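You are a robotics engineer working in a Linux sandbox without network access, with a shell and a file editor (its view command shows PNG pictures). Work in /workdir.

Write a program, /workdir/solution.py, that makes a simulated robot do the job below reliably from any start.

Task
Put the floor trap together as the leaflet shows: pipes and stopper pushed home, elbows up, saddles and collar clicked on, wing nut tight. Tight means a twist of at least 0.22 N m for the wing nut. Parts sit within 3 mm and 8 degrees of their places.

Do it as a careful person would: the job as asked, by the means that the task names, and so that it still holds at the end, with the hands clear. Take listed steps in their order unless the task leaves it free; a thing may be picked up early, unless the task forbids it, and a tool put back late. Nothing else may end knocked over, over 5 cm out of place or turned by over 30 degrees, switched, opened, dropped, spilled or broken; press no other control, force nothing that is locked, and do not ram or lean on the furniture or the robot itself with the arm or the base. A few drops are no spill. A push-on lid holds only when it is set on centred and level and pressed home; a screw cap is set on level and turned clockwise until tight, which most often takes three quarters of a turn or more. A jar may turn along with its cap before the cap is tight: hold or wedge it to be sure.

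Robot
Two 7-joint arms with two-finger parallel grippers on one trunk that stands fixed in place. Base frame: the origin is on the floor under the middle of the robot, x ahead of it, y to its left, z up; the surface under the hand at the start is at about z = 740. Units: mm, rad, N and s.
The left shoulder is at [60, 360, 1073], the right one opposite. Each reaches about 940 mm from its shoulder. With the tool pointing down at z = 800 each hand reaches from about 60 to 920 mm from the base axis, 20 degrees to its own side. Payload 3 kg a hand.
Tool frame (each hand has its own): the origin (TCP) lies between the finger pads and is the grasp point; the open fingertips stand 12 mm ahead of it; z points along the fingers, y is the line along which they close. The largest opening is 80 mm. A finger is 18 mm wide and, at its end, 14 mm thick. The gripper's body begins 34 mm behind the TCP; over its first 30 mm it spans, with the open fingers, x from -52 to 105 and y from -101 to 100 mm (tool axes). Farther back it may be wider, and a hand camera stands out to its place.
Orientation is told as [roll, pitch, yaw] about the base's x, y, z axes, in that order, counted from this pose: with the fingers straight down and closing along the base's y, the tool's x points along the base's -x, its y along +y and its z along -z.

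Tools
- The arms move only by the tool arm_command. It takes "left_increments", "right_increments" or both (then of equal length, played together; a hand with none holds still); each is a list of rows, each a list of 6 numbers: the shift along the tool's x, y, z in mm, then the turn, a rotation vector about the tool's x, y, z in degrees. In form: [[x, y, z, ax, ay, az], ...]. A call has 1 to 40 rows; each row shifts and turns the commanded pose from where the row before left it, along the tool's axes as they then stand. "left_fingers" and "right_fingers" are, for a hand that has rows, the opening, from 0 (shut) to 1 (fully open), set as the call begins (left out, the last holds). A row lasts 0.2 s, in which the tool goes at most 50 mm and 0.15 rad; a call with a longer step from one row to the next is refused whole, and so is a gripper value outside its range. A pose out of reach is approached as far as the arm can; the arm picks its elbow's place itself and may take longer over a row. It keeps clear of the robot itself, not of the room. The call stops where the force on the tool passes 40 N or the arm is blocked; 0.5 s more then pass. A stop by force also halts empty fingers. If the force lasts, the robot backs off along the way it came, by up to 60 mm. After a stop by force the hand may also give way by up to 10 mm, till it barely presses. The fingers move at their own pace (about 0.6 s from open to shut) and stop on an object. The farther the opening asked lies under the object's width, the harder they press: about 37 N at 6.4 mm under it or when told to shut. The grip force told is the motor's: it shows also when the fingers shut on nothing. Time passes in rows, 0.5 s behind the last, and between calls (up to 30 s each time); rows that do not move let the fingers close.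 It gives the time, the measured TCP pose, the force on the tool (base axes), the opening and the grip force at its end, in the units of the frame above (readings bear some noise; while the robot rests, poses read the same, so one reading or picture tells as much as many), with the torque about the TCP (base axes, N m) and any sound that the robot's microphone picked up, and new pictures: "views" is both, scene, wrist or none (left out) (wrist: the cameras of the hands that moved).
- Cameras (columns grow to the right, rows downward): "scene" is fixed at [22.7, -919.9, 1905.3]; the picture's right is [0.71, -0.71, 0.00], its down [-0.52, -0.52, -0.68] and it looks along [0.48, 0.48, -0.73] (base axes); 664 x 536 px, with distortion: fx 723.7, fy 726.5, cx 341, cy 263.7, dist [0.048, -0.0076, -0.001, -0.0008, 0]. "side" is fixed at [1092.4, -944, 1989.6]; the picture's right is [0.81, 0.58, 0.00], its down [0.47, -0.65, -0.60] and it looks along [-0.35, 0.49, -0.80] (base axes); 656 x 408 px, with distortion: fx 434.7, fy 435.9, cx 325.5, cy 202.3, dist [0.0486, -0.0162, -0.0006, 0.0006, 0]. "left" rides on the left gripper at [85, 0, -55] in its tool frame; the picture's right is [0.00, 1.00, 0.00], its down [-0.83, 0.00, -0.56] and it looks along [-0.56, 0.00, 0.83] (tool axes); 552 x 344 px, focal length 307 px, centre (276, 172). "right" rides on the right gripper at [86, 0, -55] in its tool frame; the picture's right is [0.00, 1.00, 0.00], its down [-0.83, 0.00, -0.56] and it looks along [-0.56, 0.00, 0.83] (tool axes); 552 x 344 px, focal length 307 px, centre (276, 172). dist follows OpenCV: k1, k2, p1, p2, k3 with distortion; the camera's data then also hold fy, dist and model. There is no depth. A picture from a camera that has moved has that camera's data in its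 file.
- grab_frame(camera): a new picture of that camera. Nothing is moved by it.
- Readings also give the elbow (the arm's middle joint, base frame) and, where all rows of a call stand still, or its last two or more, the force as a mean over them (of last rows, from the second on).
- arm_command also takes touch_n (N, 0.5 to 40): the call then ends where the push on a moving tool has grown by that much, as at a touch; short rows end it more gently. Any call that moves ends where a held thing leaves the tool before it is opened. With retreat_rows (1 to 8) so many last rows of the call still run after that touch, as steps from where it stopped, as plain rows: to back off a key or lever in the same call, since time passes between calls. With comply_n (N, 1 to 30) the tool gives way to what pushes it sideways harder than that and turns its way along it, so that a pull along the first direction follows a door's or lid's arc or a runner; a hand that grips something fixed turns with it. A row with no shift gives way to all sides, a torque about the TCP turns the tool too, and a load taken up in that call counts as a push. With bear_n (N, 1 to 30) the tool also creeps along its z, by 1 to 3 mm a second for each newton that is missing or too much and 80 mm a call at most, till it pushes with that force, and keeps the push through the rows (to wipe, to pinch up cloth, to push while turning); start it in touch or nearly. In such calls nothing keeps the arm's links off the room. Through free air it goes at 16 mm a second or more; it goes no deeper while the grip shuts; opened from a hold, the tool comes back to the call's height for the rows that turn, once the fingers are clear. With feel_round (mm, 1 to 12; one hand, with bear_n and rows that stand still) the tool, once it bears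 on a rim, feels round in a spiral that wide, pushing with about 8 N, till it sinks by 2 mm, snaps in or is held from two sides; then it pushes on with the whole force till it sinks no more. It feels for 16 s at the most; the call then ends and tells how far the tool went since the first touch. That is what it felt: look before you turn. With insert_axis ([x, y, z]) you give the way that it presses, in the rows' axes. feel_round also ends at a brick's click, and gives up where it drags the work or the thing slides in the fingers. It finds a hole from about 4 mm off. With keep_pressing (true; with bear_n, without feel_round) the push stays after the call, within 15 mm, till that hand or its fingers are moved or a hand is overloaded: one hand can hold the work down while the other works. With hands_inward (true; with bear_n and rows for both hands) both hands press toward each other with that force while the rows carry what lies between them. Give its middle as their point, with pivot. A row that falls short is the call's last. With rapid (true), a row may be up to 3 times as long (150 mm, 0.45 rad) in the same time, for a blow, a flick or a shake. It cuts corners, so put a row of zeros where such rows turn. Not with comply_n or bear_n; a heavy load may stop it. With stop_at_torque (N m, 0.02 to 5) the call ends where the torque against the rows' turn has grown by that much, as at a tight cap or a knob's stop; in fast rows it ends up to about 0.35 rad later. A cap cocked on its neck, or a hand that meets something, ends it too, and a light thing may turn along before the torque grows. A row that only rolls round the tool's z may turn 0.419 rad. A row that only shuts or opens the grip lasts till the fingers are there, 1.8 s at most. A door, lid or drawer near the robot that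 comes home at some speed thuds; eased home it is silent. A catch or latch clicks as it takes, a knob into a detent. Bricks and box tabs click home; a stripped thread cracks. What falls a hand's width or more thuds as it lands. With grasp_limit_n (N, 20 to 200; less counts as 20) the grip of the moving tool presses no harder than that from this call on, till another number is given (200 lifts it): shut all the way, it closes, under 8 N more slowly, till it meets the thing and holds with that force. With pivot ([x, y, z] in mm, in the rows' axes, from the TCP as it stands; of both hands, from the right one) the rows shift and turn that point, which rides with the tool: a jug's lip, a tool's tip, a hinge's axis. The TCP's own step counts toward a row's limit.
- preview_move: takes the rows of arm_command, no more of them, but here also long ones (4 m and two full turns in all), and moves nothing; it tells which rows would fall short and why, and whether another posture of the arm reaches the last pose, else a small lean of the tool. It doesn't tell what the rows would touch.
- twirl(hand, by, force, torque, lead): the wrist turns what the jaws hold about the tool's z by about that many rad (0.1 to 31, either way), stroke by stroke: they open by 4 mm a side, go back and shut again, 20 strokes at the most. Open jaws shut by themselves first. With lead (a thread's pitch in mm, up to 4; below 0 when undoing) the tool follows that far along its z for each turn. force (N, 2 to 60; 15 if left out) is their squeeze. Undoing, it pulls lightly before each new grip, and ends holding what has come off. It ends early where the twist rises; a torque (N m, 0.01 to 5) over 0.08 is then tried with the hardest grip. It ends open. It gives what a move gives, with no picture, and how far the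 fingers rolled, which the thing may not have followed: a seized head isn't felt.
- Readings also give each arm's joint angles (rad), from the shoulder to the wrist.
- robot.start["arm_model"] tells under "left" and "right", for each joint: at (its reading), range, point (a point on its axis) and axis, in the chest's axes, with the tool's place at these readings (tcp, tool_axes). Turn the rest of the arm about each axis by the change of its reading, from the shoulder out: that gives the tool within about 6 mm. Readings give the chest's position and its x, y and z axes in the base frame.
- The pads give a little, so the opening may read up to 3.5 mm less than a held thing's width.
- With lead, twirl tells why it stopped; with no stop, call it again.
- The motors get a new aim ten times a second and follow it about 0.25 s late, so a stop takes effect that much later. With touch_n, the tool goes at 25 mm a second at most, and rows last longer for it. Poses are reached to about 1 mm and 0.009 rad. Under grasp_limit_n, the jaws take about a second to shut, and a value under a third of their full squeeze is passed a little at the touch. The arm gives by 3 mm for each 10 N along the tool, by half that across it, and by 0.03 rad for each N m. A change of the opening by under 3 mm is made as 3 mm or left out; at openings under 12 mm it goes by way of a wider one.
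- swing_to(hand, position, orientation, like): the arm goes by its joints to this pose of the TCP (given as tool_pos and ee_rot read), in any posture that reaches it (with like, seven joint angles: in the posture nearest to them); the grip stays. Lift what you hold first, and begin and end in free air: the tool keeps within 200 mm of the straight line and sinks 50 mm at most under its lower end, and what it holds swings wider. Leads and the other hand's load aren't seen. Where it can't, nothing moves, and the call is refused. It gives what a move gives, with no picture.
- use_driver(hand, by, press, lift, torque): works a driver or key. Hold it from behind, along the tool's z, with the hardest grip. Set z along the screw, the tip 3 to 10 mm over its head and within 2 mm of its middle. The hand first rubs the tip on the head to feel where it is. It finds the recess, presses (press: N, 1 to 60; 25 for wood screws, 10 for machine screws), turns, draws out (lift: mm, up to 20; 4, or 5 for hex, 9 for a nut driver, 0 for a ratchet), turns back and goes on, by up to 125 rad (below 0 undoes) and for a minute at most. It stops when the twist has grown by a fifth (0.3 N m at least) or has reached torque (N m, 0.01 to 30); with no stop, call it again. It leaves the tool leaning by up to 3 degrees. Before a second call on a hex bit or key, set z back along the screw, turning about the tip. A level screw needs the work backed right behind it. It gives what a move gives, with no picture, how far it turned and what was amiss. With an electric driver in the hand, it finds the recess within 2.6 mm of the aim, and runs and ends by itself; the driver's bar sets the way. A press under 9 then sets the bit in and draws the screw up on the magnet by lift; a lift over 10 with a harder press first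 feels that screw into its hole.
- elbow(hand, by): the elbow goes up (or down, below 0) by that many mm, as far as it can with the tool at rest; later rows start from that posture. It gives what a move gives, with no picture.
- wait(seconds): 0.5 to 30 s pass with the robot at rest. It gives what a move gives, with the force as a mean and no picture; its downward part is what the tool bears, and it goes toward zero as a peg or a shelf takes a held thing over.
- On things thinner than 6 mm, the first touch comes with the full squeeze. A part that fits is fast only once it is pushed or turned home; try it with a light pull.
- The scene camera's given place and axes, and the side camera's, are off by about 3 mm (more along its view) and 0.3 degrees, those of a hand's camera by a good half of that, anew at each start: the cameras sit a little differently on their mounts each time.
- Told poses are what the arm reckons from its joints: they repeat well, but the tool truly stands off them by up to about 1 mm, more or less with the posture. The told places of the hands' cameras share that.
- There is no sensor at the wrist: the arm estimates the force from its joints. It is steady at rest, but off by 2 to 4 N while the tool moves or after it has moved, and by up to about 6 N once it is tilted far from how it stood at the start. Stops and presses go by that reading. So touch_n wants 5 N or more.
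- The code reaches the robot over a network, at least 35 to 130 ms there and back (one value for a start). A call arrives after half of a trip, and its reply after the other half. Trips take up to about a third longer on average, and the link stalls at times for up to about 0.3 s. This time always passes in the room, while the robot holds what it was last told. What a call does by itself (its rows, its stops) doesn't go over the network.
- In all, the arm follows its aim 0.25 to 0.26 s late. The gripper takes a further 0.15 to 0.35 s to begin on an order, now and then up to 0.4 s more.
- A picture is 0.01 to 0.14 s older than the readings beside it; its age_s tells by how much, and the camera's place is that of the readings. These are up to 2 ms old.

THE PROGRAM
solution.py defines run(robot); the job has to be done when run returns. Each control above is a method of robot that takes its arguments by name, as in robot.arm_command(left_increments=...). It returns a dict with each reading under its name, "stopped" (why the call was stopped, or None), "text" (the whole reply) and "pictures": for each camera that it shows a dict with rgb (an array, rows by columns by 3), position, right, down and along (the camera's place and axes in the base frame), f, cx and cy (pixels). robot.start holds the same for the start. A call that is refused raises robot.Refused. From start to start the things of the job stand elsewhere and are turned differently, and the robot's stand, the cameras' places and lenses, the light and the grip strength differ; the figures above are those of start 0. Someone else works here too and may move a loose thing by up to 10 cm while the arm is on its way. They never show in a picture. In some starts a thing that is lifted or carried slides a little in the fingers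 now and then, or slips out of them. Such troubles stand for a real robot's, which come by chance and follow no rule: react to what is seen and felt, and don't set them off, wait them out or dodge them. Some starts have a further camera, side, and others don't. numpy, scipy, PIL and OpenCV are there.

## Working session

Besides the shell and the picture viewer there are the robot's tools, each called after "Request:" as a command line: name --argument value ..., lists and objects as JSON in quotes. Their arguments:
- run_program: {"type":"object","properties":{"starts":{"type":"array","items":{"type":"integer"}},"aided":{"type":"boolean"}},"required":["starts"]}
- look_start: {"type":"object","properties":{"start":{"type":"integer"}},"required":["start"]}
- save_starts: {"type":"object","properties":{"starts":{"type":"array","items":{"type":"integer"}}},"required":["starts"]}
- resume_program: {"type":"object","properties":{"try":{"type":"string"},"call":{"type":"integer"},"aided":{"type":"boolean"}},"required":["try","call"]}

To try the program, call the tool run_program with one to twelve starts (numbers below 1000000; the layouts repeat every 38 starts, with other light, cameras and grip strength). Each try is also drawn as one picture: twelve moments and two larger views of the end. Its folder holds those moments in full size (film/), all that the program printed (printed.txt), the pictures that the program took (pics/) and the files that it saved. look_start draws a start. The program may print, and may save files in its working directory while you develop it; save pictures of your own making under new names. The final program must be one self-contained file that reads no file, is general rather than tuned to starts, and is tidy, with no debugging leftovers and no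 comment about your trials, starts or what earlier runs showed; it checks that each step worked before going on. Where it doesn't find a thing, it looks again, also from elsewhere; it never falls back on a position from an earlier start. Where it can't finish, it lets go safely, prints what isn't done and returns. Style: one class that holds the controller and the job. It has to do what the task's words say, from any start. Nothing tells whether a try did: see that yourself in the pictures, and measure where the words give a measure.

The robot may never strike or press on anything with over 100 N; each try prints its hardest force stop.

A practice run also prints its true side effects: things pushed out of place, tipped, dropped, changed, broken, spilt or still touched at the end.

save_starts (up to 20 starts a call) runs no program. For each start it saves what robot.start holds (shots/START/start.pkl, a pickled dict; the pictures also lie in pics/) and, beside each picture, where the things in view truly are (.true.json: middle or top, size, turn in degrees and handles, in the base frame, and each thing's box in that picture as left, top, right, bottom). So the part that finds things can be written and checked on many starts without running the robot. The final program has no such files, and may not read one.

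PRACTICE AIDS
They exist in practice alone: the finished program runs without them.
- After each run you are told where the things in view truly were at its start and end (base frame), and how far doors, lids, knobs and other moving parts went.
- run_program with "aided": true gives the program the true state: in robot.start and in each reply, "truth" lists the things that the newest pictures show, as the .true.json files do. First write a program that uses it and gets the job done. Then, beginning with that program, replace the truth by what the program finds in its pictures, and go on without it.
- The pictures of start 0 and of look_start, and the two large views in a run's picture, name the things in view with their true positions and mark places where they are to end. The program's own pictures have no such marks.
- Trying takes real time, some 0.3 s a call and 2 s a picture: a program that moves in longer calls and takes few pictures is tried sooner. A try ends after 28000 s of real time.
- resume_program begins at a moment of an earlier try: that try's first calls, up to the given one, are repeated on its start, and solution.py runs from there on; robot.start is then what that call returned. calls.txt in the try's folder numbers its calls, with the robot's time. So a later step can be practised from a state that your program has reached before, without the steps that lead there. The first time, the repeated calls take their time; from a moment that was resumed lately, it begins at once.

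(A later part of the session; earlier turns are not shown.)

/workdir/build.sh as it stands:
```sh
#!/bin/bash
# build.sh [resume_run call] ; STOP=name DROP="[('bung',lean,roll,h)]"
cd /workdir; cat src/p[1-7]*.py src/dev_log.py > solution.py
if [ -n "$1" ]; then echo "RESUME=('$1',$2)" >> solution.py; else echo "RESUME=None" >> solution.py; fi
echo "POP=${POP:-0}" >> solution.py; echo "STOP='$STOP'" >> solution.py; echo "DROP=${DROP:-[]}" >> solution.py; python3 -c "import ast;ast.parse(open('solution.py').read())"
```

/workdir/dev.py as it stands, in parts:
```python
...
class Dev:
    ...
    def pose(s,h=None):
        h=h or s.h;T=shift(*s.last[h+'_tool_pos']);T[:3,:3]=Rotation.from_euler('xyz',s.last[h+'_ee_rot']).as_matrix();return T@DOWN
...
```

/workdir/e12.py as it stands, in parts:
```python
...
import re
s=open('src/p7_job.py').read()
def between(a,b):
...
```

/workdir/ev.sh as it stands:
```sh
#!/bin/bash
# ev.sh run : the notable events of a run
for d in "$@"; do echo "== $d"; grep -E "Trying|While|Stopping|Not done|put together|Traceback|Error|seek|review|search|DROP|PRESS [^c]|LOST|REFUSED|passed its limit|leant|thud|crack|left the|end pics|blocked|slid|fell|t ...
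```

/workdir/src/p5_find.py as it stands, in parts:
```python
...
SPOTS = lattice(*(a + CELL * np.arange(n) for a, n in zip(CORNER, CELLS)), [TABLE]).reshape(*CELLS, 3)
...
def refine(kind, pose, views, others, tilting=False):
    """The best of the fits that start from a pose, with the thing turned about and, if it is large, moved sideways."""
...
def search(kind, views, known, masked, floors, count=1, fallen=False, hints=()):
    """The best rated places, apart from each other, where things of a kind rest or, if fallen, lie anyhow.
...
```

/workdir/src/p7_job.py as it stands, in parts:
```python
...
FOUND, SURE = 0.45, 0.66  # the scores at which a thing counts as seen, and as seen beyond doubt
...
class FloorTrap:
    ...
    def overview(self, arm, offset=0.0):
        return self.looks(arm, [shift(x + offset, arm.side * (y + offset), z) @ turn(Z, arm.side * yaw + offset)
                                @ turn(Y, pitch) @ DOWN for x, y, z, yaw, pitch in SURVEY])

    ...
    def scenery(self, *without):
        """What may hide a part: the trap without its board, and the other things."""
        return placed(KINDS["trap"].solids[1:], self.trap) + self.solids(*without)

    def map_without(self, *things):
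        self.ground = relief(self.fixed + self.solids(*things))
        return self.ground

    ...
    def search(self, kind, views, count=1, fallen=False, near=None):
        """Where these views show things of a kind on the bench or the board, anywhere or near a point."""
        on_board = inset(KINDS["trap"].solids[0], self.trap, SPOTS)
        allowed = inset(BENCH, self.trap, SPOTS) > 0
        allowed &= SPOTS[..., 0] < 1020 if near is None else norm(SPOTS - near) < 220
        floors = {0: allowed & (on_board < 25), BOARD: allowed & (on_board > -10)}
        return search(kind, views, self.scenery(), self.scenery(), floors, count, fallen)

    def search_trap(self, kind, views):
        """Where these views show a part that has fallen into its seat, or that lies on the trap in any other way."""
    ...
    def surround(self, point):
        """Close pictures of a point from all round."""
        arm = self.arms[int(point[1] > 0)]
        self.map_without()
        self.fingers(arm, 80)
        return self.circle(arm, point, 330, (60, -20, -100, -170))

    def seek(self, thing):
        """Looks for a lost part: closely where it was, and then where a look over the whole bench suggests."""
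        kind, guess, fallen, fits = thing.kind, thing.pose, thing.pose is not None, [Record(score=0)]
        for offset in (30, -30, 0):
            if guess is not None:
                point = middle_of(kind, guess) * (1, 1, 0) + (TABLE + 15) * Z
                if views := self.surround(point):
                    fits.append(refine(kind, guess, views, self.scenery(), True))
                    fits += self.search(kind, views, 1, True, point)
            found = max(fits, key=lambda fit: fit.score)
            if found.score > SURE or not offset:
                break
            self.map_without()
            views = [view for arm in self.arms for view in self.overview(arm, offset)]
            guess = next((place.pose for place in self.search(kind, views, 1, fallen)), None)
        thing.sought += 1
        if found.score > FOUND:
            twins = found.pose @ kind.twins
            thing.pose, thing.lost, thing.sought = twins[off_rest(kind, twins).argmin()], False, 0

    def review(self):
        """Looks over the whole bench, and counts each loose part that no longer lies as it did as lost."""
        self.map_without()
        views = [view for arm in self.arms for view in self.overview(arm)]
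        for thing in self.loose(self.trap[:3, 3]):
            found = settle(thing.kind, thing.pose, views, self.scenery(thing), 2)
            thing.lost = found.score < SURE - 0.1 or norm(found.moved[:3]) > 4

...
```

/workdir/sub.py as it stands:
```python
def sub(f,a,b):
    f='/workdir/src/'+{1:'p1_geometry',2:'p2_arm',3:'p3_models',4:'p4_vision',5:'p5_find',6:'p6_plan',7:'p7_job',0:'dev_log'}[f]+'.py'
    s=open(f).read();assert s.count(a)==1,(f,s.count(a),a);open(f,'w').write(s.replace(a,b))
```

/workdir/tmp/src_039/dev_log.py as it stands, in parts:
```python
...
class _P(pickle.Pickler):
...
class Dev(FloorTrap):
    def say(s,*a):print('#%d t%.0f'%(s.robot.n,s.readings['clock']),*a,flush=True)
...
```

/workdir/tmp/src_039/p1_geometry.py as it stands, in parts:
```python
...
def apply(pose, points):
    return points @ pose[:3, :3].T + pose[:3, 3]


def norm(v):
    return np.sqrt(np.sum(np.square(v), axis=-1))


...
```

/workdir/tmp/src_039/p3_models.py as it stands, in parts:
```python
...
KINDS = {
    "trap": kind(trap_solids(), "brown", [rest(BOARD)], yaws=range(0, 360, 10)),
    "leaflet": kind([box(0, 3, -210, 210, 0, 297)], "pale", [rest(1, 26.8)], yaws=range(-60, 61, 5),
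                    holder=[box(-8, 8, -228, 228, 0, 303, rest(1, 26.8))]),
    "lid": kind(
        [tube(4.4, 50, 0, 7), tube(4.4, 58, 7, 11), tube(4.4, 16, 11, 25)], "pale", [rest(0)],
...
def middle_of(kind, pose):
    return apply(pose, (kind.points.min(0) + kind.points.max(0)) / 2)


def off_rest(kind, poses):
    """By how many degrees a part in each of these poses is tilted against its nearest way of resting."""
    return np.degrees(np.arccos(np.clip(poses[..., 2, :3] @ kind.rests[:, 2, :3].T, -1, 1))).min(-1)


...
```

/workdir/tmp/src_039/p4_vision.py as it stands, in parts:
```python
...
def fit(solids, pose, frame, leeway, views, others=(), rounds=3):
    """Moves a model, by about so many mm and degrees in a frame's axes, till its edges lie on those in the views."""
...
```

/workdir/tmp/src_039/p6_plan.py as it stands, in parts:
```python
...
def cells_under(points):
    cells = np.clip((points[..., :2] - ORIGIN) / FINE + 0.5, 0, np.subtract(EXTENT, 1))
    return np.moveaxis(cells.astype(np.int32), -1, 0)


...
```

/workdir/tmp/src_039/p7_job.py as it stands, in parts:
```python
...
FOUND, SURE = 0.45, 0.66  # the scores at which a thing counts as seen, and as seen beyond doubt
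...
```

```bash
cd /workdir && ./ev.sh 039_start101; ls runs/039_start101/state_* | tr '\n' ' '; grep -n "TAKE" runs/039_start101/log.txt | tail -5; echo; grep -n "TAKE" runs/039_start111/log.txt | tail -3;  ls runs/039_start111/state_* | tr '\n' ' '
```

```text
== 039_start101
 #108 arm_command r [ 731.3 -255.3 854.1] w9.0 row 2 (right): the held thing left the tool 
Trying again: the baffle slipped out of the fingers.
#150 t331 review lost: ['baffle']
#169 t366 search baffle 4 0.84[ 727 -258 786][-0.1 -0. 1. ]
#169 t366 seek baffle [ 727. -258. 786.] tilt 2
 #179 arm_command r [689.8 -19.8 996.9] w9.0 row 16 (right): the held thing left the tool 
Trying again: the baffle slipped out of the fingers.
#223 t489 review lost: ['baffle']
#242 t527 search baffle 4 0.88[696 -47 794][-0.4 0. 0.9]
#242 t527 seek baffle [696. -47. 794.] tilt 24
 #277 arm_command l [767.3 392.1 808.8] w0.0 row 1 (left): the held thing left the tool 
Trying again: the outlet slipped out of the fingers.
#322 t703 review lost: ['outlet']
#336 t730 search outlet 4 1.07[768 414 771][ 0. -0. -1.]
#336 t730 seek outlet [768. 414. 771.] tilt 0
 #361 arm_command l [791.8 20.2 818.6] w55.0 row 1 (left): F passed its limit at 46 N 
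#447 t918 PRESS branch r cost 1.6 lean 45
 #672 arm_command r [563.3 -41. 911.7] w0.0 row 19 (right): the held thing left the tool 
Trying again: the saddle slipped out of the fingers.
#715 t1386 review lost: ['saddle']
#732 t1419 search saddle 4 0.26[631 99 778][-0.6 -0.6 -0.5]
#775 t1525 search saddle 11 0.26[949 298 767][-0.4 -0.2 -0.9]
#789 t1573 search saddle 4 0.45[1104 450 762][-0.8 0.6 -0.3]
#833 t1683 search saddle 12 0.24[932 290 772][-0. -0.9 -0.4]
#848 t1731 search saddle 4 0.34[929 276 785][0.4 0.9 0.3]
runs/039_start101/state_150.pkl runs/039_start101/state_223.pkl runs/039_start101/state_266.pkl runs/039_start101/state_322.pkl runs/039_start101/state_364.pkl runs/039_start101/state_383.pkl runs/039_start101/state_410.pkl runs/039_start101/state_469.pkl runs/039_start101/state_504.pkl runs/039_start101/state_536.pkl runs/039_start101/state_558.pkl runs/039_start101/state_576.pkl runs/039_start101/state_607.pkl runs/039_start101/state_641.pkl runs/039_start101/state_662.pkl runs/039_start101/state_715.pkl runs/039_start101/state_98.pkl 102:#558 t1093 TAKE saddle r [ 520. -500.  748.] cost 13.7 w28 lean 26>65 sw [0. 0. 0.] [ 520. -500.  740.]
106:#576 t1130 TAKE saddle r [ 520. -500.  769.] cost 0.8 w28 lean 10>10 sw [0. 0. 0.] home
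116:#607 t1179 TAKE saddle l [ 542. -184.  769.] cost 1.3 w28 lean 15>15 sw [0. 0. 0.] home
126:#641 t1237 TAKE saddle r [ 587. -306.  748.] cost 12.9 w28 lean 16>75 sw [0. 0. 0.] [ 520. -500.  740.]
130:#662 t1283 TAKE saddle r [ 520. -500.  769.] cost 0.8 w28 lean 15>15 sw [0. 0. 0.] home

160:#604 t1089 TAKE collar r [ 743. -379.  759.] cost 2.8 w10 lean 20>20 sw [0. 0. 0.] home
174:#647 t1164 TAKE lid r [ 527. -431.  752.] cost 0.7 w32 lean 0>0 sw [0. 0. 0.] home
185:#678 t1218 TAKE nut r [ 524. -296.  750.] cost 0.1 w18 lean 0>0 sw [0. 0. 0.] home
runs/039_start111/state_120.pkl runs/039_start111/state_149.pkl runs/039_start111/state_168.pkl runs/039_start111/state_194.pkl runs/039_start111/state_253.pkl runs/039_start111/state_287.pkl runs/039_start111/state_318.pkl runs/039_start111/state_340.pkl runs/039_start111/state_358.pkl runs/039_start111/state_390.pkl runs/039_start111/state_424.pkl runs/039_start111/state_445.pkl runs/039_start111/state_463.pkl runs/039_start111/state_495.pkl runs/039_start111/state_534.pkl runs/039_start111/state_569.pkl runs/039_start111/state_604.pkl runs/039_start111/state_647.pkl runs/039_start111/state_678.pkl runs/039_start111/state_98.pkl 
```

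```bash
cd /workdir && cat src/p6*.py
```

```text
# ---------------------------------------------------------------- room for the hand

FINE, ORIGIN, EXTENT = 2.0, np.array([350.0, -780.0]), (400, 780)  # the grid of the height maps
WIDENINGS = np.r_[2, 4:77:6]  # how far each height map spreads what stands on the table
HEADROOM = np.array([1, 3, 8, 12, 18])  # the margins over the first of them


def relief(solids):
    """Height maps of the table with these solids on it, one for each widening."""
    heights = np.full(EXTENT, TABLE, np.float32)
    for solid in solids:
        eye = solid.at[:3, 3] + 1e5 * Z
        rim = (outline([solid], eye, 10)[0][:, :2] - ORIGIN) / FINE
        (a, c), (b, d) = np.clip([rim.min(0) - 2, rim.max(0) + 4], 0, EXTENT).astype(int)
        rays = lattice(ORIGIN[0] + FINE * np.arange(a, b), ORIGIN[1] + FINE * np.arange(c, d), [TABLE]) - eye
        tops = eye[2] + rays[:, 2] * first_hit([solid], eye, rays, -0.5) - 0.5
        heights[a:b, c:d] = np.maximum(heights[a:b, c:d], tops.reshape(b - a, d - c))
    maps = [heights]
    for step in np.diff(WIDENINGS, prepend=0) / FINE:
        disc = np.hypot(*np.ogrid[-step:step + 1, -step:step + 1]) < step + 0.3
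        maps.append(cv2.dilate(maps[-1], disc.astype(np.uint8)))
    return np.stack(maps[1:])


def cells_under(points):
    cells = np.clip((points[..., :2] - ORIGIN) / FINE + 0.5, 0, np.subtract(EXTENT, 1))
    return np.moveaxis(cells.astype(np.int32), -1, 0)


def headroom(ground, points, margins):
    return points[..., 2] - ground[(margins, *cells_under(points))] - HEADROOM[margins]


def crowding(ground, points, margins):
    """A cost for each row of points: endless where one is within its margin, and growing with those within the next."""
    near = np.sum(headroom(ground, points, margins + 1) < 0, -1)
    return np.where(headroom(ground, points, margins).min(-1) < 0, np.inf, np.log1p(near) / 3)


def crust(low, high, spacing=12):
    """Points all over the faces of a box."""
    points = lattice(*(np.linspace(a, b, 2 + int((b - a) / spacing)) for a, b in zip(low, high)))
    return points[np.any(np.isclose(points, low) | np.isclose(points, high), 1)]


def body_points():
    """The gripper's body, the box on its back, the camera and its stalk."""
    body = crust((-17, -101, -100), (17, 101, -34))
    body[:, 0] *= np.interp(body[:, 2], (-100, -34), (1.8, 1))
    return np.vstack([body, crust((-52, -18, -80), (-30, 18, -44)), crust((72, -13, -82), (108, 13, -47)),
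                      np.linspace((25, 0, -88), (75, 0, -64), 5)])


BODY, FINGERS = body_points(), outline(finger_solids(2), -1000 * Z, 6)[0]


def finger_points(width):
    return FINGERS + np.multiply.outer(np.asarray(width) / 2 - 1, np.sign(FINGERS) * Y)


def hand_points(tools, *widths):
    """Points on the hand, with its fingers at each of these widths, and the margin that each needs."""
    points = np.concatenate([np.broadcast_to(BODY, (len(tools), *BODY.shape)), *map(finger_points, widths)], 1)
    margins = 1 * (np.arange(points.shape[1]) < len(BODY))
    return points @ tools[:, :3, :3].transpose(0, 2, 1) + tools[:, None, :3, 3], margins


def arm_balls(chain, joints):
    """The middles and radii of balls that fill the last link, the wrist and the forearm."""
    tools, points, axes = forward(chain, joints)
    elbow, wrist, inward = points[:, 3], points[:, 5], -axes[:, 5] * np.sign(chain.points[0, 1])
    middles = [tools[:, :3] @ (0, y, z, 1) for y, z in ((-62, -128), (0, -135), (0, -165), (0, -200), (0, -245))]
    middles += [wrist + inward * out + (elbow - wrist) * back for out, back in
                ((-10, 0), (30, 0), (70, 0), (70, 0.1), (62, 0.2), (50, 0.3), (32, 0.42), (10, 0.55))]
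    return np.stack(middles, 1), np.array([26] + [45] * 4 + [56] * 8)


def arm_room(ground, middles, radii):
    """How far the nearest of each row of balls is from what stands on the table."""
    above = np.maximum(middles[..., 2] - ground[(slice(None), *cells_under(middles))], 0)
    return (np.hypot(above, np.r_[0, WIDENINGS[:-1]][:, None, None]).min(0) - radii).min(-1)


# ---------------------------------------------------------------- choosing grips and ways

SWERVES = np.vstack([lattice((0,), (0, 6, -6, 12, -12, 19, -19), (0, 0.5, -0.5, 1, -1)),  # roll, yaw and offset
                     lattice((8, -8, 15, -15), (0, 9, -9, 18, -18), (0, 0.7, -0.7))])


def grips_of(kind):
    """The tool's poses, in the part's frame, at which shut fingers meet the part at one of its pinches alone."""
    if kind.grips is None:
        grips = [Record(**vars(p), tool=p.frame @ turn(Y, lean) @ DOWN @ turn(Z, flip) @ shift(z=-PAD))
                 for p in kind.pinches for lean in range(0, 360, 5 if kind.slides else 10) for flip in (0, 180)]
        grips = [g for g in grips if distance(kind.solids, apply(g.tool, finger_points(g.width))).min() > -0.8]
        for grip in grips:
            seen = apply(inverse(grip.tool @ CAMERA), kind.points)
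            grip.cost += 1 - np.mean(np.all(np.abs(seen[:, :2]) < seen[:, 2:] * (0.9, 0.56), 1))
        kind.grips = Record(**{name: np.array([getattr(g, name) for g in grips])
                               for name in ("tool", "width", "opening", "cost")})
    return kind.grips


def similar_grips(kind, index):
    tools = grips_of(kind).tool
    return (norm((tools - tools[index])[:, :3, 3]) < 9) & (norm((tools - tools[index])[:, :3, 2]) < 0.3)


def leaning(tools):
    return np.degrees(np.arccos(np.clip(-tools[..., 2, 2], -1, 1)))


def own_costs(kind, pose):
    """For each grip, the cost of the hand's lean and of its passing the part itself, straight down or up."""
    key = tuple(pose[2, :3].round(2) + 0.0)
    if key not in kind.own_costs:
        grips, raised = grips_of(kind), shift(*([700, 0, 1000] - pose[:3, 3])) @ pose
        tools = raised @ grips.tool
        costs = crowding(relief(placed(kind.solids, raised)), *hand_points(tools, grips.opening))
        kind.own_costs[key] = np.where(leaning(tools) < 85, 0.3 * costs + (leaning(tools) / 30) ** 2, np.inf)
    return kind.own_costs[key]


def tool_costs(chain, tools, ground, *widths):
    """For each of the tool's poses, the cost of how near the arm comes to its limits and to the things."""
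    costs = np.full(len(tools), np.inf)
    near = np.flatnonzero(norm(tools[:, :3] @ (0, 0, -207, 1) - chain.points[0]) < 815)
    for part in np.array_split(near, 1 + len(near) // 500):
        costs[part] = crowding(ground, *hand_points(tools[part], *(width[part] for width in widths)))
    free = np.flatnonzero(np.isfinite(costs))
    for part in np.array_split(free, 1 + len(free) // 1000) if len(free) else ():
        joints, reached = postures(chain, tools[part])
        strain = np.interp(joints[:, 3], (0.58, 0.7, 0.95), (8, 0.75, 0)) + 0.2 * joints[:, 4] ** 2
        room = arm_room(ground, *arm_balls(chain, joints))
        costs[part] += np.where(reached & (room > 1), strain + np.interp(room, (1, 8, 16), (15, 2, 0)), np.inf)
    return costs


def holding_costs(chain, kind, poses, wanted, ground):
    """The cost of holding a part at each of these poses (rows) by each of the wanted grips (columns)."""
    grips = grips_of(kind)
    costs = np.where(wanted, [own_costs(kind, pose) for pose in poses], np.inf)
    row, column = np.nonzero(np.isfinite(costs))
    tools = poses[row] @ grips.tool[column]
    costs[row, column] += tool_costs(chain, tools, ground, grips.opening[column], grips.width[column])
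    return costs


def cost_of(leg):
    return leg.cost


def cheapest(costs, count):
    return np.isfinite(costs) & (np.argsort(np.argsort(costs)) < count)


def swerved(tools, openings, swerve):
    """The tool's poses and openings, askew and off centre. The shutting fingers draw a light part into line."""
    offsets = swerve[2] * (80 - openings) / 2
    turned = turn(Z, swerve[1]) @ tools @ turn(X, swerve[0])
    turned[..., 3] += (tools - turned) @ (0, 0, PAD, 1) + turned[..., 1] * offsets[..., None]
    return turned, openings + 2 * np.abs(offsets)


def taking_costs(chains, kind, pose, ground):
    """The cost of taking a part where it rests, for each swerve, arm and grip; swerves are tried only when needed."""
    grips, own = grips_of(kind), own_costs(kind, pose)
    costs = np.full((len(SWERVES), len(chains), len(own)), np.inf)
    costs[0] = [holding_costs(chain, kind, pose[None], True, ground)[0] for chain in chains]
    if kind.slides and costs.min() > 5:
        ground, able = np.maximum(ground, relief(placed(kind.solids, pose))), np.isfinite(own)
        for row, swerve in zip(costs[1:], SWERVES[1:]):
            if not swerve[0] or costs.min() > 12:
                tools, openings = swerved(pose @ grips.tool[able], grips.opening[able], swerve)
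                extra = own[able] + abs(swerve[0]) / 2 + abs(swerve[1]) / 4 + (openings - grips.opening[able]) / 12
                row[:, able] = [tool_costs(chain, tools, ground, openings) + extra for chain in chains]
    return costs + grips.cost


def seating_costs(chains, goal, ground):
    """The cost of bringing a part home, for each arm, seat and grip."""
    grips, entries = grips_of(goal.kind), shift(*-goal.way * (goal.depth + 8)) @ goal.seats
    apt = (leaning(goal.seats[:, None] @ grips.tool) <= goal.lean) & (grips.width <= goal.span)
    seats = [holding_costs(chain, goal.kind, goal.seats, apt, ground) for chain in chains]
    entries = [holding_costs(chain, goal.kind, entries, np.isfinite(costs), ground)
               for chain, costs in zip(chains, seats)]
    return np.maximum(seats, entries) + np.c_[goal.costs] + grips.cost


def stretches(goals):
    """The solids of these goals' parts, both in their seats and just before them."""
    return [solid for goal in goals for back in (0, goal.depth + 8)
            for solid in placed(goal.kind.solids, shift(*-goal.way * back) @ goal.seats[0])]


def remaining(goal, pose):
    """How far a part at this pose still has to go along its goal's way, and how far beside that way it is."""
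    offset = goal.seats[0, :3, 3] - goal.drop * Z - pose[:3, 3]
    return offset @ goal.way, norm(np.cross(offset, goal.way))


def inserted(goal, thing):
    """By how much a part is past the point where its goal's way begins; 0 if it is not on that way."""
    short, beside = remaining(goal, thing.pose)
    return max(0, goal.depth + goal.drop + 8 - short) if thing.kind is goal.kind and beside < 12 else 0


def gap_to(solids, thing):
    return distance(solids, apply(thing.pose, thing.kind.points)).min()


def best_leg(thing, takes, gives, ends, last):
    """The cheapest arm, grip and end to bring a part to."""
    totals = takes.min(0)[:, None] + gives
    arm, end, grip = np.unravel_index(totals.argmin(), totals.shape)
    return Record(thing=thing, cost=totals[arm, end, grip], arm=arm, grip=grip, end=ends[end], last=last, tow=None,
                  swerve=SWERVES[takes[:, arm, grip].argmin()])


def detour(chains, thing, takes, gives, stops, ground, choice=24):
    """The first leg of the cheapest way home by one or more of the stops; so many grips of each sort are tried."""
    kind, grips, gives = thing.kind, grips_of(thing.kind), gives + thing.shunned
    lies, bare = shift(700, 0, TABLE) @ kind.lies, relief([])
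    alone = sum(crowding(bare, *hand_points(pose @ grips.tool, grips.opening)) + own_costs(kind, pose) for pose in lies)
    wanted = [cheapest(take, choice) | cheapest(give, choice) | cheapest(alone + grips.cost, choice)
              for take, give in zip(takes.min(0), gives)]
    holds = np.array([holding_costs(chain, kind, stops, tried, ground) for chain, tried in zip(chains, wanted)]) + 2
    for _ in range(3):
        onward = np.c_[(holds + gives[:, None]).min((0, 2))]
        gives = np.minimum(gives, (holds + onward).min(1) + grips.cost + thing.shunned)
    return best_leg(thing, takes, holds + onward + 2 * thing.stops, stops, False)


def free_stops(kind, trap, ground, lies=None, count=14):
    """Poses, spread over the bench, at which a part can be set down clear of all else, on the board or beside it."""
    lies = [yaw @ resting for resting in (kind.lies if lies is None else lies) for yaw in turns(Z, 30)]
    lies = np.array([shift(*-middle_of(kind, lie)[:2]) @ lie for lie in lies])
    shadows = np.array([apply(lie, kind.points[::3]) * (1, 1, 0) for lie in lies])
    spots = lattice(np.arange(460, 860, 20.0), np.arange(-600, 601, 20.0), [TABLE])
    spots = spots[inset(BENCH, trap, spots) > 72]
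    edges = np.array([inset(KINDS["trap"].solids[0], trap, shadows + spot) for spot in spots])
    raised = inset(KINDS["trap"].solids[0], trap, spots) > 0
    spots[:, 2] += BOARD * raised
    fits = np.where(raised[:, None], edges.min(2) > 3, edges.max(2) < -15)
    fits &= [headroom(ground, shadows + spot, 2).min(1) > -HEADROOM[2] - 1 for spot in spots]
    around = np.minimum(spots[:, 2] - ground[(slice(None), *cells_under(spots))], 0).mean(0)
    merit, stops = fits.mean(1) + around / 50 - spots[:, 0] / 500, []
    for _ in range(count):
        best = np.argmax(np.where(fits.any(1), merit, -np.inf))
        stops += list(shift(*spots[best]) @ lies[fits[best]])
        fits[norm(spots - spots[best]) < 90] = False
    return np.array(stops)


def ledges(trap, ground):
    """Poses in which the baffle lies flat on the board with its tab over the rim, where slanting fingers get at it."""
    baffle, board = KINDS["baffle"], KINDS["trap"].solids[0]
    poses = np.array([trap @ turn(Z, heading(normal)) @ shift(offset - 58, along) @ baffle.lies[0]
                      for normal, offset in zip(board.normals, board.offsets) for along in range(-150, 151, 30)])
    return poses[[headroom(ground, apply(pose, baffle.points), 2).min() > -HEADROOM[2] - 1
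                  and inset(board, trap, apply(pose, 15 * Z)) > 40 for pose in poses]]


def righting(chains, thing, takes, trap, ground):
    """The leg that tips a fallen part as far towards a way of resting as one grip allows."""
    kind, up = thing.kind, thing.pose[2, :3]
    for share in (0.85, 0.7, 0.55, 0.4, 0):
        ups = [apply(turn(unit(np.cross(up, aim)), share * angle(up, aim)), up) for aim in kind.lies[:, 2, :3]]
        stops = free_stops(kind, trap, ground, [lie(kind, tipped) for tipped in ups], 6)
        holds = np.array([holding_costs(chain, kind, stops, np.isfinite(take), ground)
                          for chain, take in zip(chains, takes.min(0))])
        leg = best_leg(thing, takes, holds + np.c_[off_rest(kind, stops)] / 10, stops, False)
        if leg.cost < 40:
            break
    return leg


def hauling(chains, ring, thing, ground):
    """Where to set a ring over a part, and by how much to draw it then so that a hand gets at the part."""
    points, middle = apply(thing.pose, thing.kind.points), middle_of(thing.kind, thing.pose)
    spots = lattice(*[np.arange(-28, 29, 2.0)] * 2, [0]) + (*middle[:2], points[:, 2].min() + 5)
    spots = spots[norm((points[::3] - spots[:, None])[..., :2]).max(1) < 48]
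    around, best = np.maximum(ground, relief(placed(thing.kind.solids, thing.pose))), Record(cost=np.inf)
    for length, way in product((150, 115, 80), turns(Z, 15)[:, :3, 0]) if len(spots) else ():
        track = np.vstack([ring.points[::4] + gone * way for gone in np.linspace(0, length, 6)])
        clear = spots[headroom(ground, track + spots[:, None], 0).min(1) > 0]
        if len(clear):
            ends, drawn = shift(*clear[np.argmax(clear @ way)]) @ turns(Z, 20), shift(*(length - 10) * way) @ thing.pose
            costs = np.array([holding_costs(chain, ring, ends, True, around) for chain in chains])
            costs += [holding_costs(chain, ring, shift(*length * way) @ ends, np.isfinite(cost), ground)
                      for chain, cost in zip(chains, costs)]
            if costs.min() < best.cost:
                costs += taking_costs(chains, thing.kind, drawn, ground).min()
                tow = Record(cost=costs.min(), costs=costs, ends=ends, haul=length * way, load=thing)
                best = min(best, tow, key=cost_of)
    return best


def pressing(chains, goal, pose, ground):
    """The arm and the tool's pose with which the fingertips touch a part at its anvil, and what that costs."""
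    around = shift(*(pose - goal.seats[0])[:3, 3]) @ goal.seats @ shift(*goal.anvil)
    tools = [at @ turn(Y, lean) @ DOWN @ flip for at in around for lean in range(-60, 61, 15) for flip in turns(Z, 180)]
    tools = np.array([tool @ shift(-9 * np.sign((goal.way @ tool[:3, 0]).round(1)), 0, -12) for tool in tools])
    spread = np.full(len(tools), float(goal.spread))
    costs = [tool_costs(chain, shift(*-6 * goal.way) @ tools, ground, spread) for chain in chains]
    costs += angle(tools[:, :3, 2], goal.way) / 30
    arm, best = np.unravel_index(costs.argmin(), costs.shape)
    return Record(arm=arm, tool=tools[best], cost=costs[arm, best])
```

```bash
cd /workdir && cat > e22.py <<'EOF'
from sub import sub
sub(7,'''        """Looks for a lost part: closely where it was, and then where a look over the whole bench suggests."""
''','''        """Looks for a lost part: closely where it was, on the trap, and where a look over the bench suggests."""
''')
sub(7,'''                    fits += self.search(kind, views, 1, True, point)
            found = max(fits, key=lambda fit: fit.score)
''','''                    fits += self.search(kind, views, 1, True, point)
            if fallen and offset > 0 and max(fit.score for fit in fits) < SURE:
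                views = self.surround(apply(self.trap, 60 * Z))
                fits += [fit for fit in self.search_trap(kind, views) if fit.score > SURE - 0.1]
            found = max(fits, key=lambda fit: fit.score)
''')
sub(0,'''    def descend(s,arm,pose):''','''    def search_trap(s,kind,views):
        R=super().search_trap(kind,views);n=next(n for n,k in KINDS.items() if k is kind)
        s.say('search ON TRAP',n,len(views),' '.join('%.2f%s%s'%(r.score,middle_of(kind,r.pose).round().astype(int),r.pose[2,:3].round(1)) for r in R))
        _P(open('views_%d.pkl'%s.robot.n,'wb')).dump(([Record(**{**vars(v),'rgb':(v.rgb-12).round().clip(0,255).astype(np.uint8),'slopes':None,'likeness':{}}) for v in views],s.things,s.trap))
        return R
    def descend(s,arm,pose):''')
EOF
python3 e22.py && ./build.sh 039_start101 715 && sed -n 1,60p src/p4*.py | head -80
```

```text
# ---------------------------------------------------------------- fitting models to the edges in pictures

def make_view(picture, tool, camera, width):
    rgb = cv2.GaussianBlur(np.asarray(picture["rgb"], np.float32), (0, 0), 0.7) + 12
    return Record(tool=tool, pose=tool @ camera, f=picture["f"], centre=np.array([picture["cx"], picture["cy"]]) - 0.5,
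                  size=np.array(rgb.shape[1::-1]), rgb=rgb, likeness={}, fingers=placed(finger_solids(width), tool),
                  slopes=[cv2.Sobel(rgb, -1, dx, 1 - dx, scale=0.125) for dx in (1, 0)])


def project(view, points):
    """Pixels and depths of points, and which of them lie within the picture."""
    seen = (points - view.pose[:3, 3]) @ view.pose[:3, :3]
    depth = np.maximum(seen[..., 2], 1.0)
    pixels = view.centre + view.f * seen[..., :2] / depth[..., None]
    return pixels, depth, (depth > 20) & np.all((pixels > 2) & (pixels < view.size - 3), axis=-1)


def sample(image, pixels):
    pixels = pixels.astype(np.float32)
    return cv2.remap(image, pixels[..., 0], pixels[..., 1], cv2.INTER_LINEAR, borderMode=cv2.BORDER_REPLICATE)


def visible_edges(view, solids, others):
    """The model's edge points that a view shows: each with its pixel, its outward normal there, and a weight."""
    eye = view.pose[:3, 3]
    away = np.median([norm(s.at[:3, 3] - eye) for s in solids])
    points, tangents = outline(solids, eye, np.clip(4 * away / view.f, 1.2, 5))
    inside = project(view, points)[2]
    points, tangents = points[inside], tangents[inside]
    rays = points - eye
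    sides, length = unit(np.cross(rays, tangents)), norm(rays)
    one, other = (first_hit(solids, eye, rays + k * sides) for k in (0.7, -0.7))
    sides[other > one] *= -1
    beyond = np.maximum(one, other) * length - length
    free = (first_hit(others, eye, rays, -1.0) * length > length - 4) & (first_hit(view.fingers, eye, rays, -1.5) > 1)
    creased = np.abs(one + other - 2) * length > 0.45
    keep = free & creased & (beyond > -1.5) & (norm(np.cross(unit(rays), tangents)) > 0.25)
    points, tangents, sides = points[keep], tangents[keep], sides[keep]
    pixels, depth, _ = project(view, points)
    normals = unit(project(view, points + 0.1 * tangents)[0] - pixels)[:, ::-1] * [1, -1]
    gain = 10 * np.sum((project(view, points + 0.1 * sides)[0] - pixels) * normals, 1, keepdims=True)
    _, patch, crowd = np.unique(pixels // 3 @ (1, 1000), return_inverse=True, return_counts=True)
    rim = beyond[keep] > 5
    return Record(points=points, pixels=pixels, normals=normals * np.sign(gain), rates=sides * np.abs(gain), rim=rim,
                  weights=np.where(rim, 1.0, 0.35) / crowd[patch], slack=np.hypot(0.6, 0.25 * view.f / depth))


def edge_peaks(view, edges, steps):
    """Across each edge point, at these offsets in pixels: how clear an edge peaks there, and exactly where."""
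    at = edges.pixels[:, None] + edges.normals[:, None] * steps[:, None]
    dx, dy = (sample(slope, at) for slope in view.slopes)
    nx, ny = edges.normals.T[:, :, None, None]
    across, along = norm(dx * nx + dy * ny), norm(dy * nx - dx * ny)
    before, after = np.roll(across, 1, 1), np.roll(across, -1, 1)
    strength = (across - 1.5 * along) / sample(view.rgb, at).mean(2) - 0.008
    strength = np.maximum(strength, 0) * (across >= before) * (across > after)
    strength[:, [0, -1]] = 0
    offset = 0.5 * (after - before) / np.maximum(2 * across - before - after, 1e-6)
```

Request:
resume_program --try "runs/039_start101" --call 715

```text
start 101: the program ran to its end; ended at 1835 s after 159 calls; force stops 1, the hardest at 46 N; side effects: none; picture: runs/042_start101/film.png
truly, at the start (base frame, mm): test bung middle [692.0, 538.0, 756.0], turned 95.0 degrees; test bung middle [552.0, 260.0, 756.0], turned -84.0 degrees; test bung middle [817.0, 112.0, 756.0], turned 171.0 degrees; siphon baffle middle [731.0, -255.0, 787.0], turned -90.0 degrees; sealing lid middle [615.0, -449.0, 752.0], turned 85.0 degrees; inlet branch middle [492.0, 421.0, 777.0], turned -173.0 degrees; pipe saddle middle [542.0, -184.0, 769.0], turned 90.0 degrees; inlet branch middle [598.0, 381.0, 777.0], turned 175.0 degrees; pipe saddle middle [820.0, -75.0, 748.0], turned 26.0 degrees; inlet branch middle [684.0, 404.0, 777.0], turned -171.0 degrees; pipe saddle middle [587.0, -306.0, 748.0], turned -79.0 degrees; blanking stopper middle [811.0, 275.0, 763.0], turned 170.0 degrees; outlet pipe middle [768.0, 395.0, 772.0], turned -180.0 degrees; riser collar middle [922.0, -385.0, 759.0], turned 173.0 degrees; wing nut middle [512.0, -334.0, 750.0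], turned -90.0 degrees
truly, at the end (base frame, mm): test bung middle [692.0, 538.0, 756.0], turned 95.0 degrees; test bung middle [552.0, 260.0, 756.0], turned -84.0 degrees; test bung middle [817.0, 112.0, 756.0], turned 171.0 degrees; siphon baffle middle [669.0, 20.0, 830.0], turned -90.0 degrees; sealing lid middle [615.0, -449.0, 752.0], turned 85.0 degrees; inlet branch middle [548.0, -50.0, 791.0], turned -54.0 degrees; pipe saddle middle [677.0, 118.0, 784.0], turned -108.0 degrees; inlet branch middle [682.0, -94.0, 791.0], turned 18.0 degrees; pipe saddle middle [677.0, -78.0, 784.0], turned -72.0 degrees; inlet branch middle [682.0, 133.0, 791.0], turned 162.0 degrees; pipe saddle middle [562.0, -41.0, 785.0], turned 36.0 degrees; blanking stopper middle [580.0, 67.0, 777.0], turned -126.0 degrees; outlet pipe middle [754.0, 20.0, 814.0], turned 90.0 degrees; riser collar middle [922.0, -385.0, 759.0], turned 173.0 degrees; wing nut middle [512.0, -334.0, 750.0], turned -90.0 degrees
```

```bash
cd /workdir && cat runs/042_start101/log.txt | cut -c1-200 | tail -30; ls runs/042_start101 | tr '\n' ' '
```

```text
   grab keys ['stopped', 'text', 'taken', 'pictures']
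#732 t1419 search saddle 4 0.24[558 -22 761][-1.   0.1  0. ]
#749 t1478 search ON TRAP saddle 4 0.55[562 -40 785][0. 0. 1.]
#794 t1595 search saddle 11 0.32[569   3 776][-0.2 -0.3  0.9]
#810 t1643 search saddle 4 0.23[684  51 779][-0.7  0.5 -0.5]
#856 t1755 search saddle 12 0.30[940 290 772][-0.  -0.9 -0.4]
#871 t1803 search saddle 4 0.35[939 290 769][ 0.1 -0.9 -0.4]
#871 t1803 seek saddle LOST
Stopping: no saddle is to be seen.
Not done: saddle, bung, bung, bung, collar, lid, nut
#874 t1835 end pics 39 cpu 160
calls.txt film film.png log.txt pics printed.txt solution.py state_715.pkl views_732.pkl views_749.pkl views_794.pkl views_810.pkl views_856.pkl views_871.pkl 
```

```bash
cd /workdir && cat > e23.py <<'EOF'
from sub import sub
s=open('src/p7_job.py').read()
a=s.index('    def seek(self, thing):');b=s.index('    def review(self):')
s=s[:a]+'''    def leads(self, thing):
        """Where a lost part may be: where it was, and what looks at the trap and over the whole bench suggest."""
        fallen = thing.pose is not None
        if fallen:
            yield thing.pose
            if views := self.surround(apply(self.trap, 60 * Z)):
                yield from (place.pose for place in self.search_trap(thing.kind, views) if place.score > 0.35)
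        for offset in (30, -30):
            self.map_without()
            views = [view for arm in self.arms for view in self.overview(arm, offset)]
            yield from (place.pose for place in self.search(thing.kind, views, 1, fallen))

    def seek(self, thing):
        """Looks closely wherever a lost part may be, till it is found."""
        kind, found = thing.kind, Record(score=0)
        for guess in self.leads(thing):
            point = middle_of(kind, guess)
            point[2] = min(point[2], self.map_without()[(0, *cells_under(point))] + 15)
            if views := self.surround(point):
                fits = [refine(kind, guess, views, self.scenery(), True), *self.search(kind, views, 1, True, point)]
                found = max(found, *fits, key=lambda fit: fit.score)
            if found.score > SURE:
                break
        thing.sought += 1
        if found.score > FOUND:
            twins = found.pose @ kind.twins
            thing.pose, thing.lost, thing.sought = twins[off_rest(kind, twins).argmin()], False, 0

'''+s[b:]
open('src/p7_job.py','w').write(s)
sub(7,'norm(SPOTS - near) < 220','norm((SPOTS - near)[..., :2]) < 220')
EOF
python3 e23.py && grep -n "def middle_of" -A4 src/p*.py; ./build.sh 039_start101 715
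```

```text
src/p3_models.py:118:def middle_of(kind, pose):
src/p3_models.py-119-    return apply(pose, (kind.points.min(0) + kind.points.max(0)) / 2)
src/p3_models.py-120-
src/p3_models.py-121-
src/p3_models.py-122-def off_rest(kind, poses):
```

Request:
resume_program --try "runs/039_start101" --call 715

```text
start 101: the program ran to its end; ended at 2516 s after 534 calls; force stops 0; side effects: none; picture: runs/043_start101/film.png
truly, at the start (base frame, mm): test bung middle [692.0, 538.0, 756.0], turned 95.0 degrees; test bung middle [552.0, 260.0, 756.0], turned -84.0 degrees; test bung middle [817.0, 112.0, 756.0], turned 171.0 degrees; siphon baffle middle [731.0, -255.0, 787.0], turned -90.0 degrees; sealing lid middle [615.0, -449.0, 752.0], turned 85.0 degrees; inlet branch middle [492.0, 421.0, 777.0], turned -173.0 degrees; pipe saddle middle [542.0, -184.0, 769.0], turned 90.0 degrees; inlet branch middle [598.0, 381.0, 777.0], turned 175.0 degrees; pipe saddle middle [820.0, -75.0, 748.0], turned 26.0 degrees; inlet branch middle [684.0, 404.0, 777.0], turned -171.0 degrees; pipe saddle middle [587.0, -306.0, 748.0], turned -79.0 degrees; blanking stopper middle [811.0, 275.0, 763.0], turned 170.0 degrees; outlet pipe middle [768.0, 395.0, 772.0], turned -180.0 degrees; riser collar middle [922.0, -385.0, 759.0], turned 173.0 degrees; wing nut middle [512.0, -334.0, 750.0], turned -90.0 degrees
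truly, at the end (base frame, mm): test bung middle [519.0, -73.0, 831.0], turned 90.0 degrees; test bung middle [694.0, 169.0, 831.0], turned -91.0 degrees; test bung middle [694.0, -128.0, 832.0], turned -88.0 degrees; siphon baffle middle [669.0, 20.0, 830.0], turned -90.0 degrees; sealing lid middle [645.0, 19.0, 892.0], turned 172.0 degrees; inlet branch middle [548.0, -50.0, 791.0], turned -54.0 degrees; pipe saddle middle [677.0, 118.0, 784.0], turned -108.0 degrees; inlet branch middle [682.0, -94.0, 791.0], turned 18.0 degrees; pipe saddle middle [677.0, -78.0, 784.0], turned -72.0 degrees; inlet branch middle [682.0, 133.0, 791.0], turned 162.0 degrees; pipe saddle middle [562.0, -41.0, 784.0], turned 36.0 degrees; blanking stopper middle [580.0, 67.0, 777.0], turned -126.0 degrees; outlet pipe middle [754.0, 20.0, 814.0], turned 90.0 degrees; riser collar middle [645.0, 20.0, 868.0], turned -129.0 degrees; wing nut middle [645.0, 20.0, 915.0], turned -102.0 degrees
```

```bash
cd /workdir && head -24 runs/043_start101/log.txt | cut -c1-170; echo ...; tail -32 runs/043_start101/log.txt | cut -c1-130
```

```text
   grab keys ['stopped', 'text', 'taken', 'pictures']
#732 t1418 search saddle 4 0.27[558 -38 777][-0.8 -0.1  0.6]
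#750 t1478 search ON TRAP saddle 4 0.54[562 -41 785][0. 0. 1.]
#767 t1542 search saddle 4 0.25[591  69 762][-0.6  0.7 -0.5]
#810 t1647 search saddle 11 0.31[559  -5 782][-0.3 -0.1  1. ]
#827 t1702 search saddle 4 0.65[561 -41 785][-0. -0.  1.]
#870 t1808 search saddle 12 0.21[931 290 771][-0.  -0.9 -0.4]
#885 t1856 search saddle 4 0.35[928 288 763][ 0.1 -0.7 -0.7]
#885 t1856 seek saddle [561. -41. 785.] tilt 0
#885 t1856 TAKE saddle r [561. -41. 785.] cost 0.8 w28 lean 15>15 sw [0. 0. 0.] home
   seen [0.6 0.5 0.2] q0.79 w 27.2
   held [ 1.1  0.   1.  -0.3 -0.   0.2] q 0.62/230 0.63/231
   seat [-0.4  0.1 -0.3] q0.56/330
   held [-0.  -0.1 -0.  -0.1  0.   0.2] q 0.37/229 0.37/233
   seat [-0.3 -0.  -0.1] q0.53/286
   #906 enter r [561.5 -40.7 815.2] F[ 0 -2  1] T0.00 w27.2  
   ahead 2.1 True
   #917 arm_command r [561.8 -40.8 813.1] F[-7 -5 22] T-0.19 w27.2  heard: snap
   push True calls 11 F [-6.7 -4.6 22.5] ahead 0.0
#920 t1936 TAKE bung l [817. 112. 756.] cost 7.3 w47 lean 5>5 sw [0. 0. 0.] [ 520. -240.  740.]
   seen [-0.2 -0.  -0.9] q0.56 w 45.4
   held [-0.3  0.1 -1.9  0.1  0.   0. ] q 0.59/146 0.59/147
#941 t1984 TAKE bung r [ 520. -240.  756.] cost 0.6 w12 lean 0>0 sw [0. 0. 0.] home
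   seen [-0.6  0.  -0.9] q0.67 w 11.2
...
   #1215 screw r [644.8  19.7 920.2] F[-4  0 -1] T-0.06 w17.0  
   #1216 screw r [645.   19.5 920.3] F[-1 -1 -1] T-0.10 w58.2  
   #1217 screw r [645.4  18.9 920.4] F[ 0  0 -1] T-0.14 w58.2  
   #1218 screw r [645.4  19.6 920.5] F[ 0  2 -1] T-0.09 w17.0  
   #1219 screw r [644.8  19.1 920.3] F[-2 -2  0] T-0.01 w16.0 row 6 (right): the torque grew by the amount asked 
   #1220 screw r [644.8  19.1 920.3] F[-1 -2  0] T0.47 w16.3  
   #1221 screw r [644.8  19.1 920.3] F[ 0 -2  0] T0.27 w16.3  
   #1222 screw r [644.8  19.1 920.3] F[-2 -2  0] T0.33 w16.6  
   #1223 screw r [644.8  19.1 920.3] F[ 0 -1  0] T0.31 w16.6  
   #1224 screw r [644.9  19.4 920.3] F[0 0 0] T0.22 w16.6  
   #1225 screw r [644.9  19.4 920.3] F[1 1 0] T0.02 w16.6  
   #1226 screw r [644.9  19.4 920.3] F[2 1 0] T0.41 w16.6  
   #1227 screw r [644.9  19.4 920.3] F[3 2 0] T0.33 w16.6  
   #1228 screw r [644.9  19.4 920.2] F[3 0 0] T0.41 w16.6  
   #1229 screw r [644.9  19.4 920.2] F[2 0 0] T0.38 w16.6  
   #1230 screw r [644.9  19.4 920.2] F[4 2 0] T0.26 w16.6  
   #1231 screw r [644.9  19.4 920.2] F[3 2 0] T0.34 w17.0  
   #1232 screw r [644.9  19.4 920.2] F[ 2  1 -1] T0.52 w17.0  
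   #1233 screw r [644.9  19.4 920.2] F[ 2  1 -1] T0.53 w17.0  
   #1234 screw r [644.8  19.4 920.2] F[ 2  2 -1] T0.20 w17.0  
   #1235 screw r [644.9  19.4 920.2] F[ 3  0 -1] T0.79 w17.0  
   #1236 screw r [644.9  19.5 920.2] F[ 2  0 -1] T0.68 w17.0  
   #1237 screw r [644.9  19.5 920.2] F[ 2  0 -1] T0.46 w17.0  
   #1238 screw r [644.9  19.5 920.2] F[ 2  1 -1] T0.38 w17.0  
   #1239 screw r [644.9  19.5 920.2] F[2 0 0] T0.78 w17.0  
   #1240 screw r [644.9  19.5 920.2] F[2 0 0] T0.48 w17.3  
   #1241 screw r [644.9  19.5 920.2] F[4 0 0] T0.65 w17.3  
   #1242 screw r [644.9  19.5 920.2] F[3 0 0] T0.54 w17.3  
   #1243 screw r [644.9  19.5 920.2] F[3 0 0] T0.48 w17.0  
   tight True
The floor trap is put together.
#1249 t2516 end pics 80 cpu 204
```

```bash
cd /workdir && ./build.sh && rm -rf tmp/src_044 && cp -r src tmp/src_044
```

```text
(no output)
```

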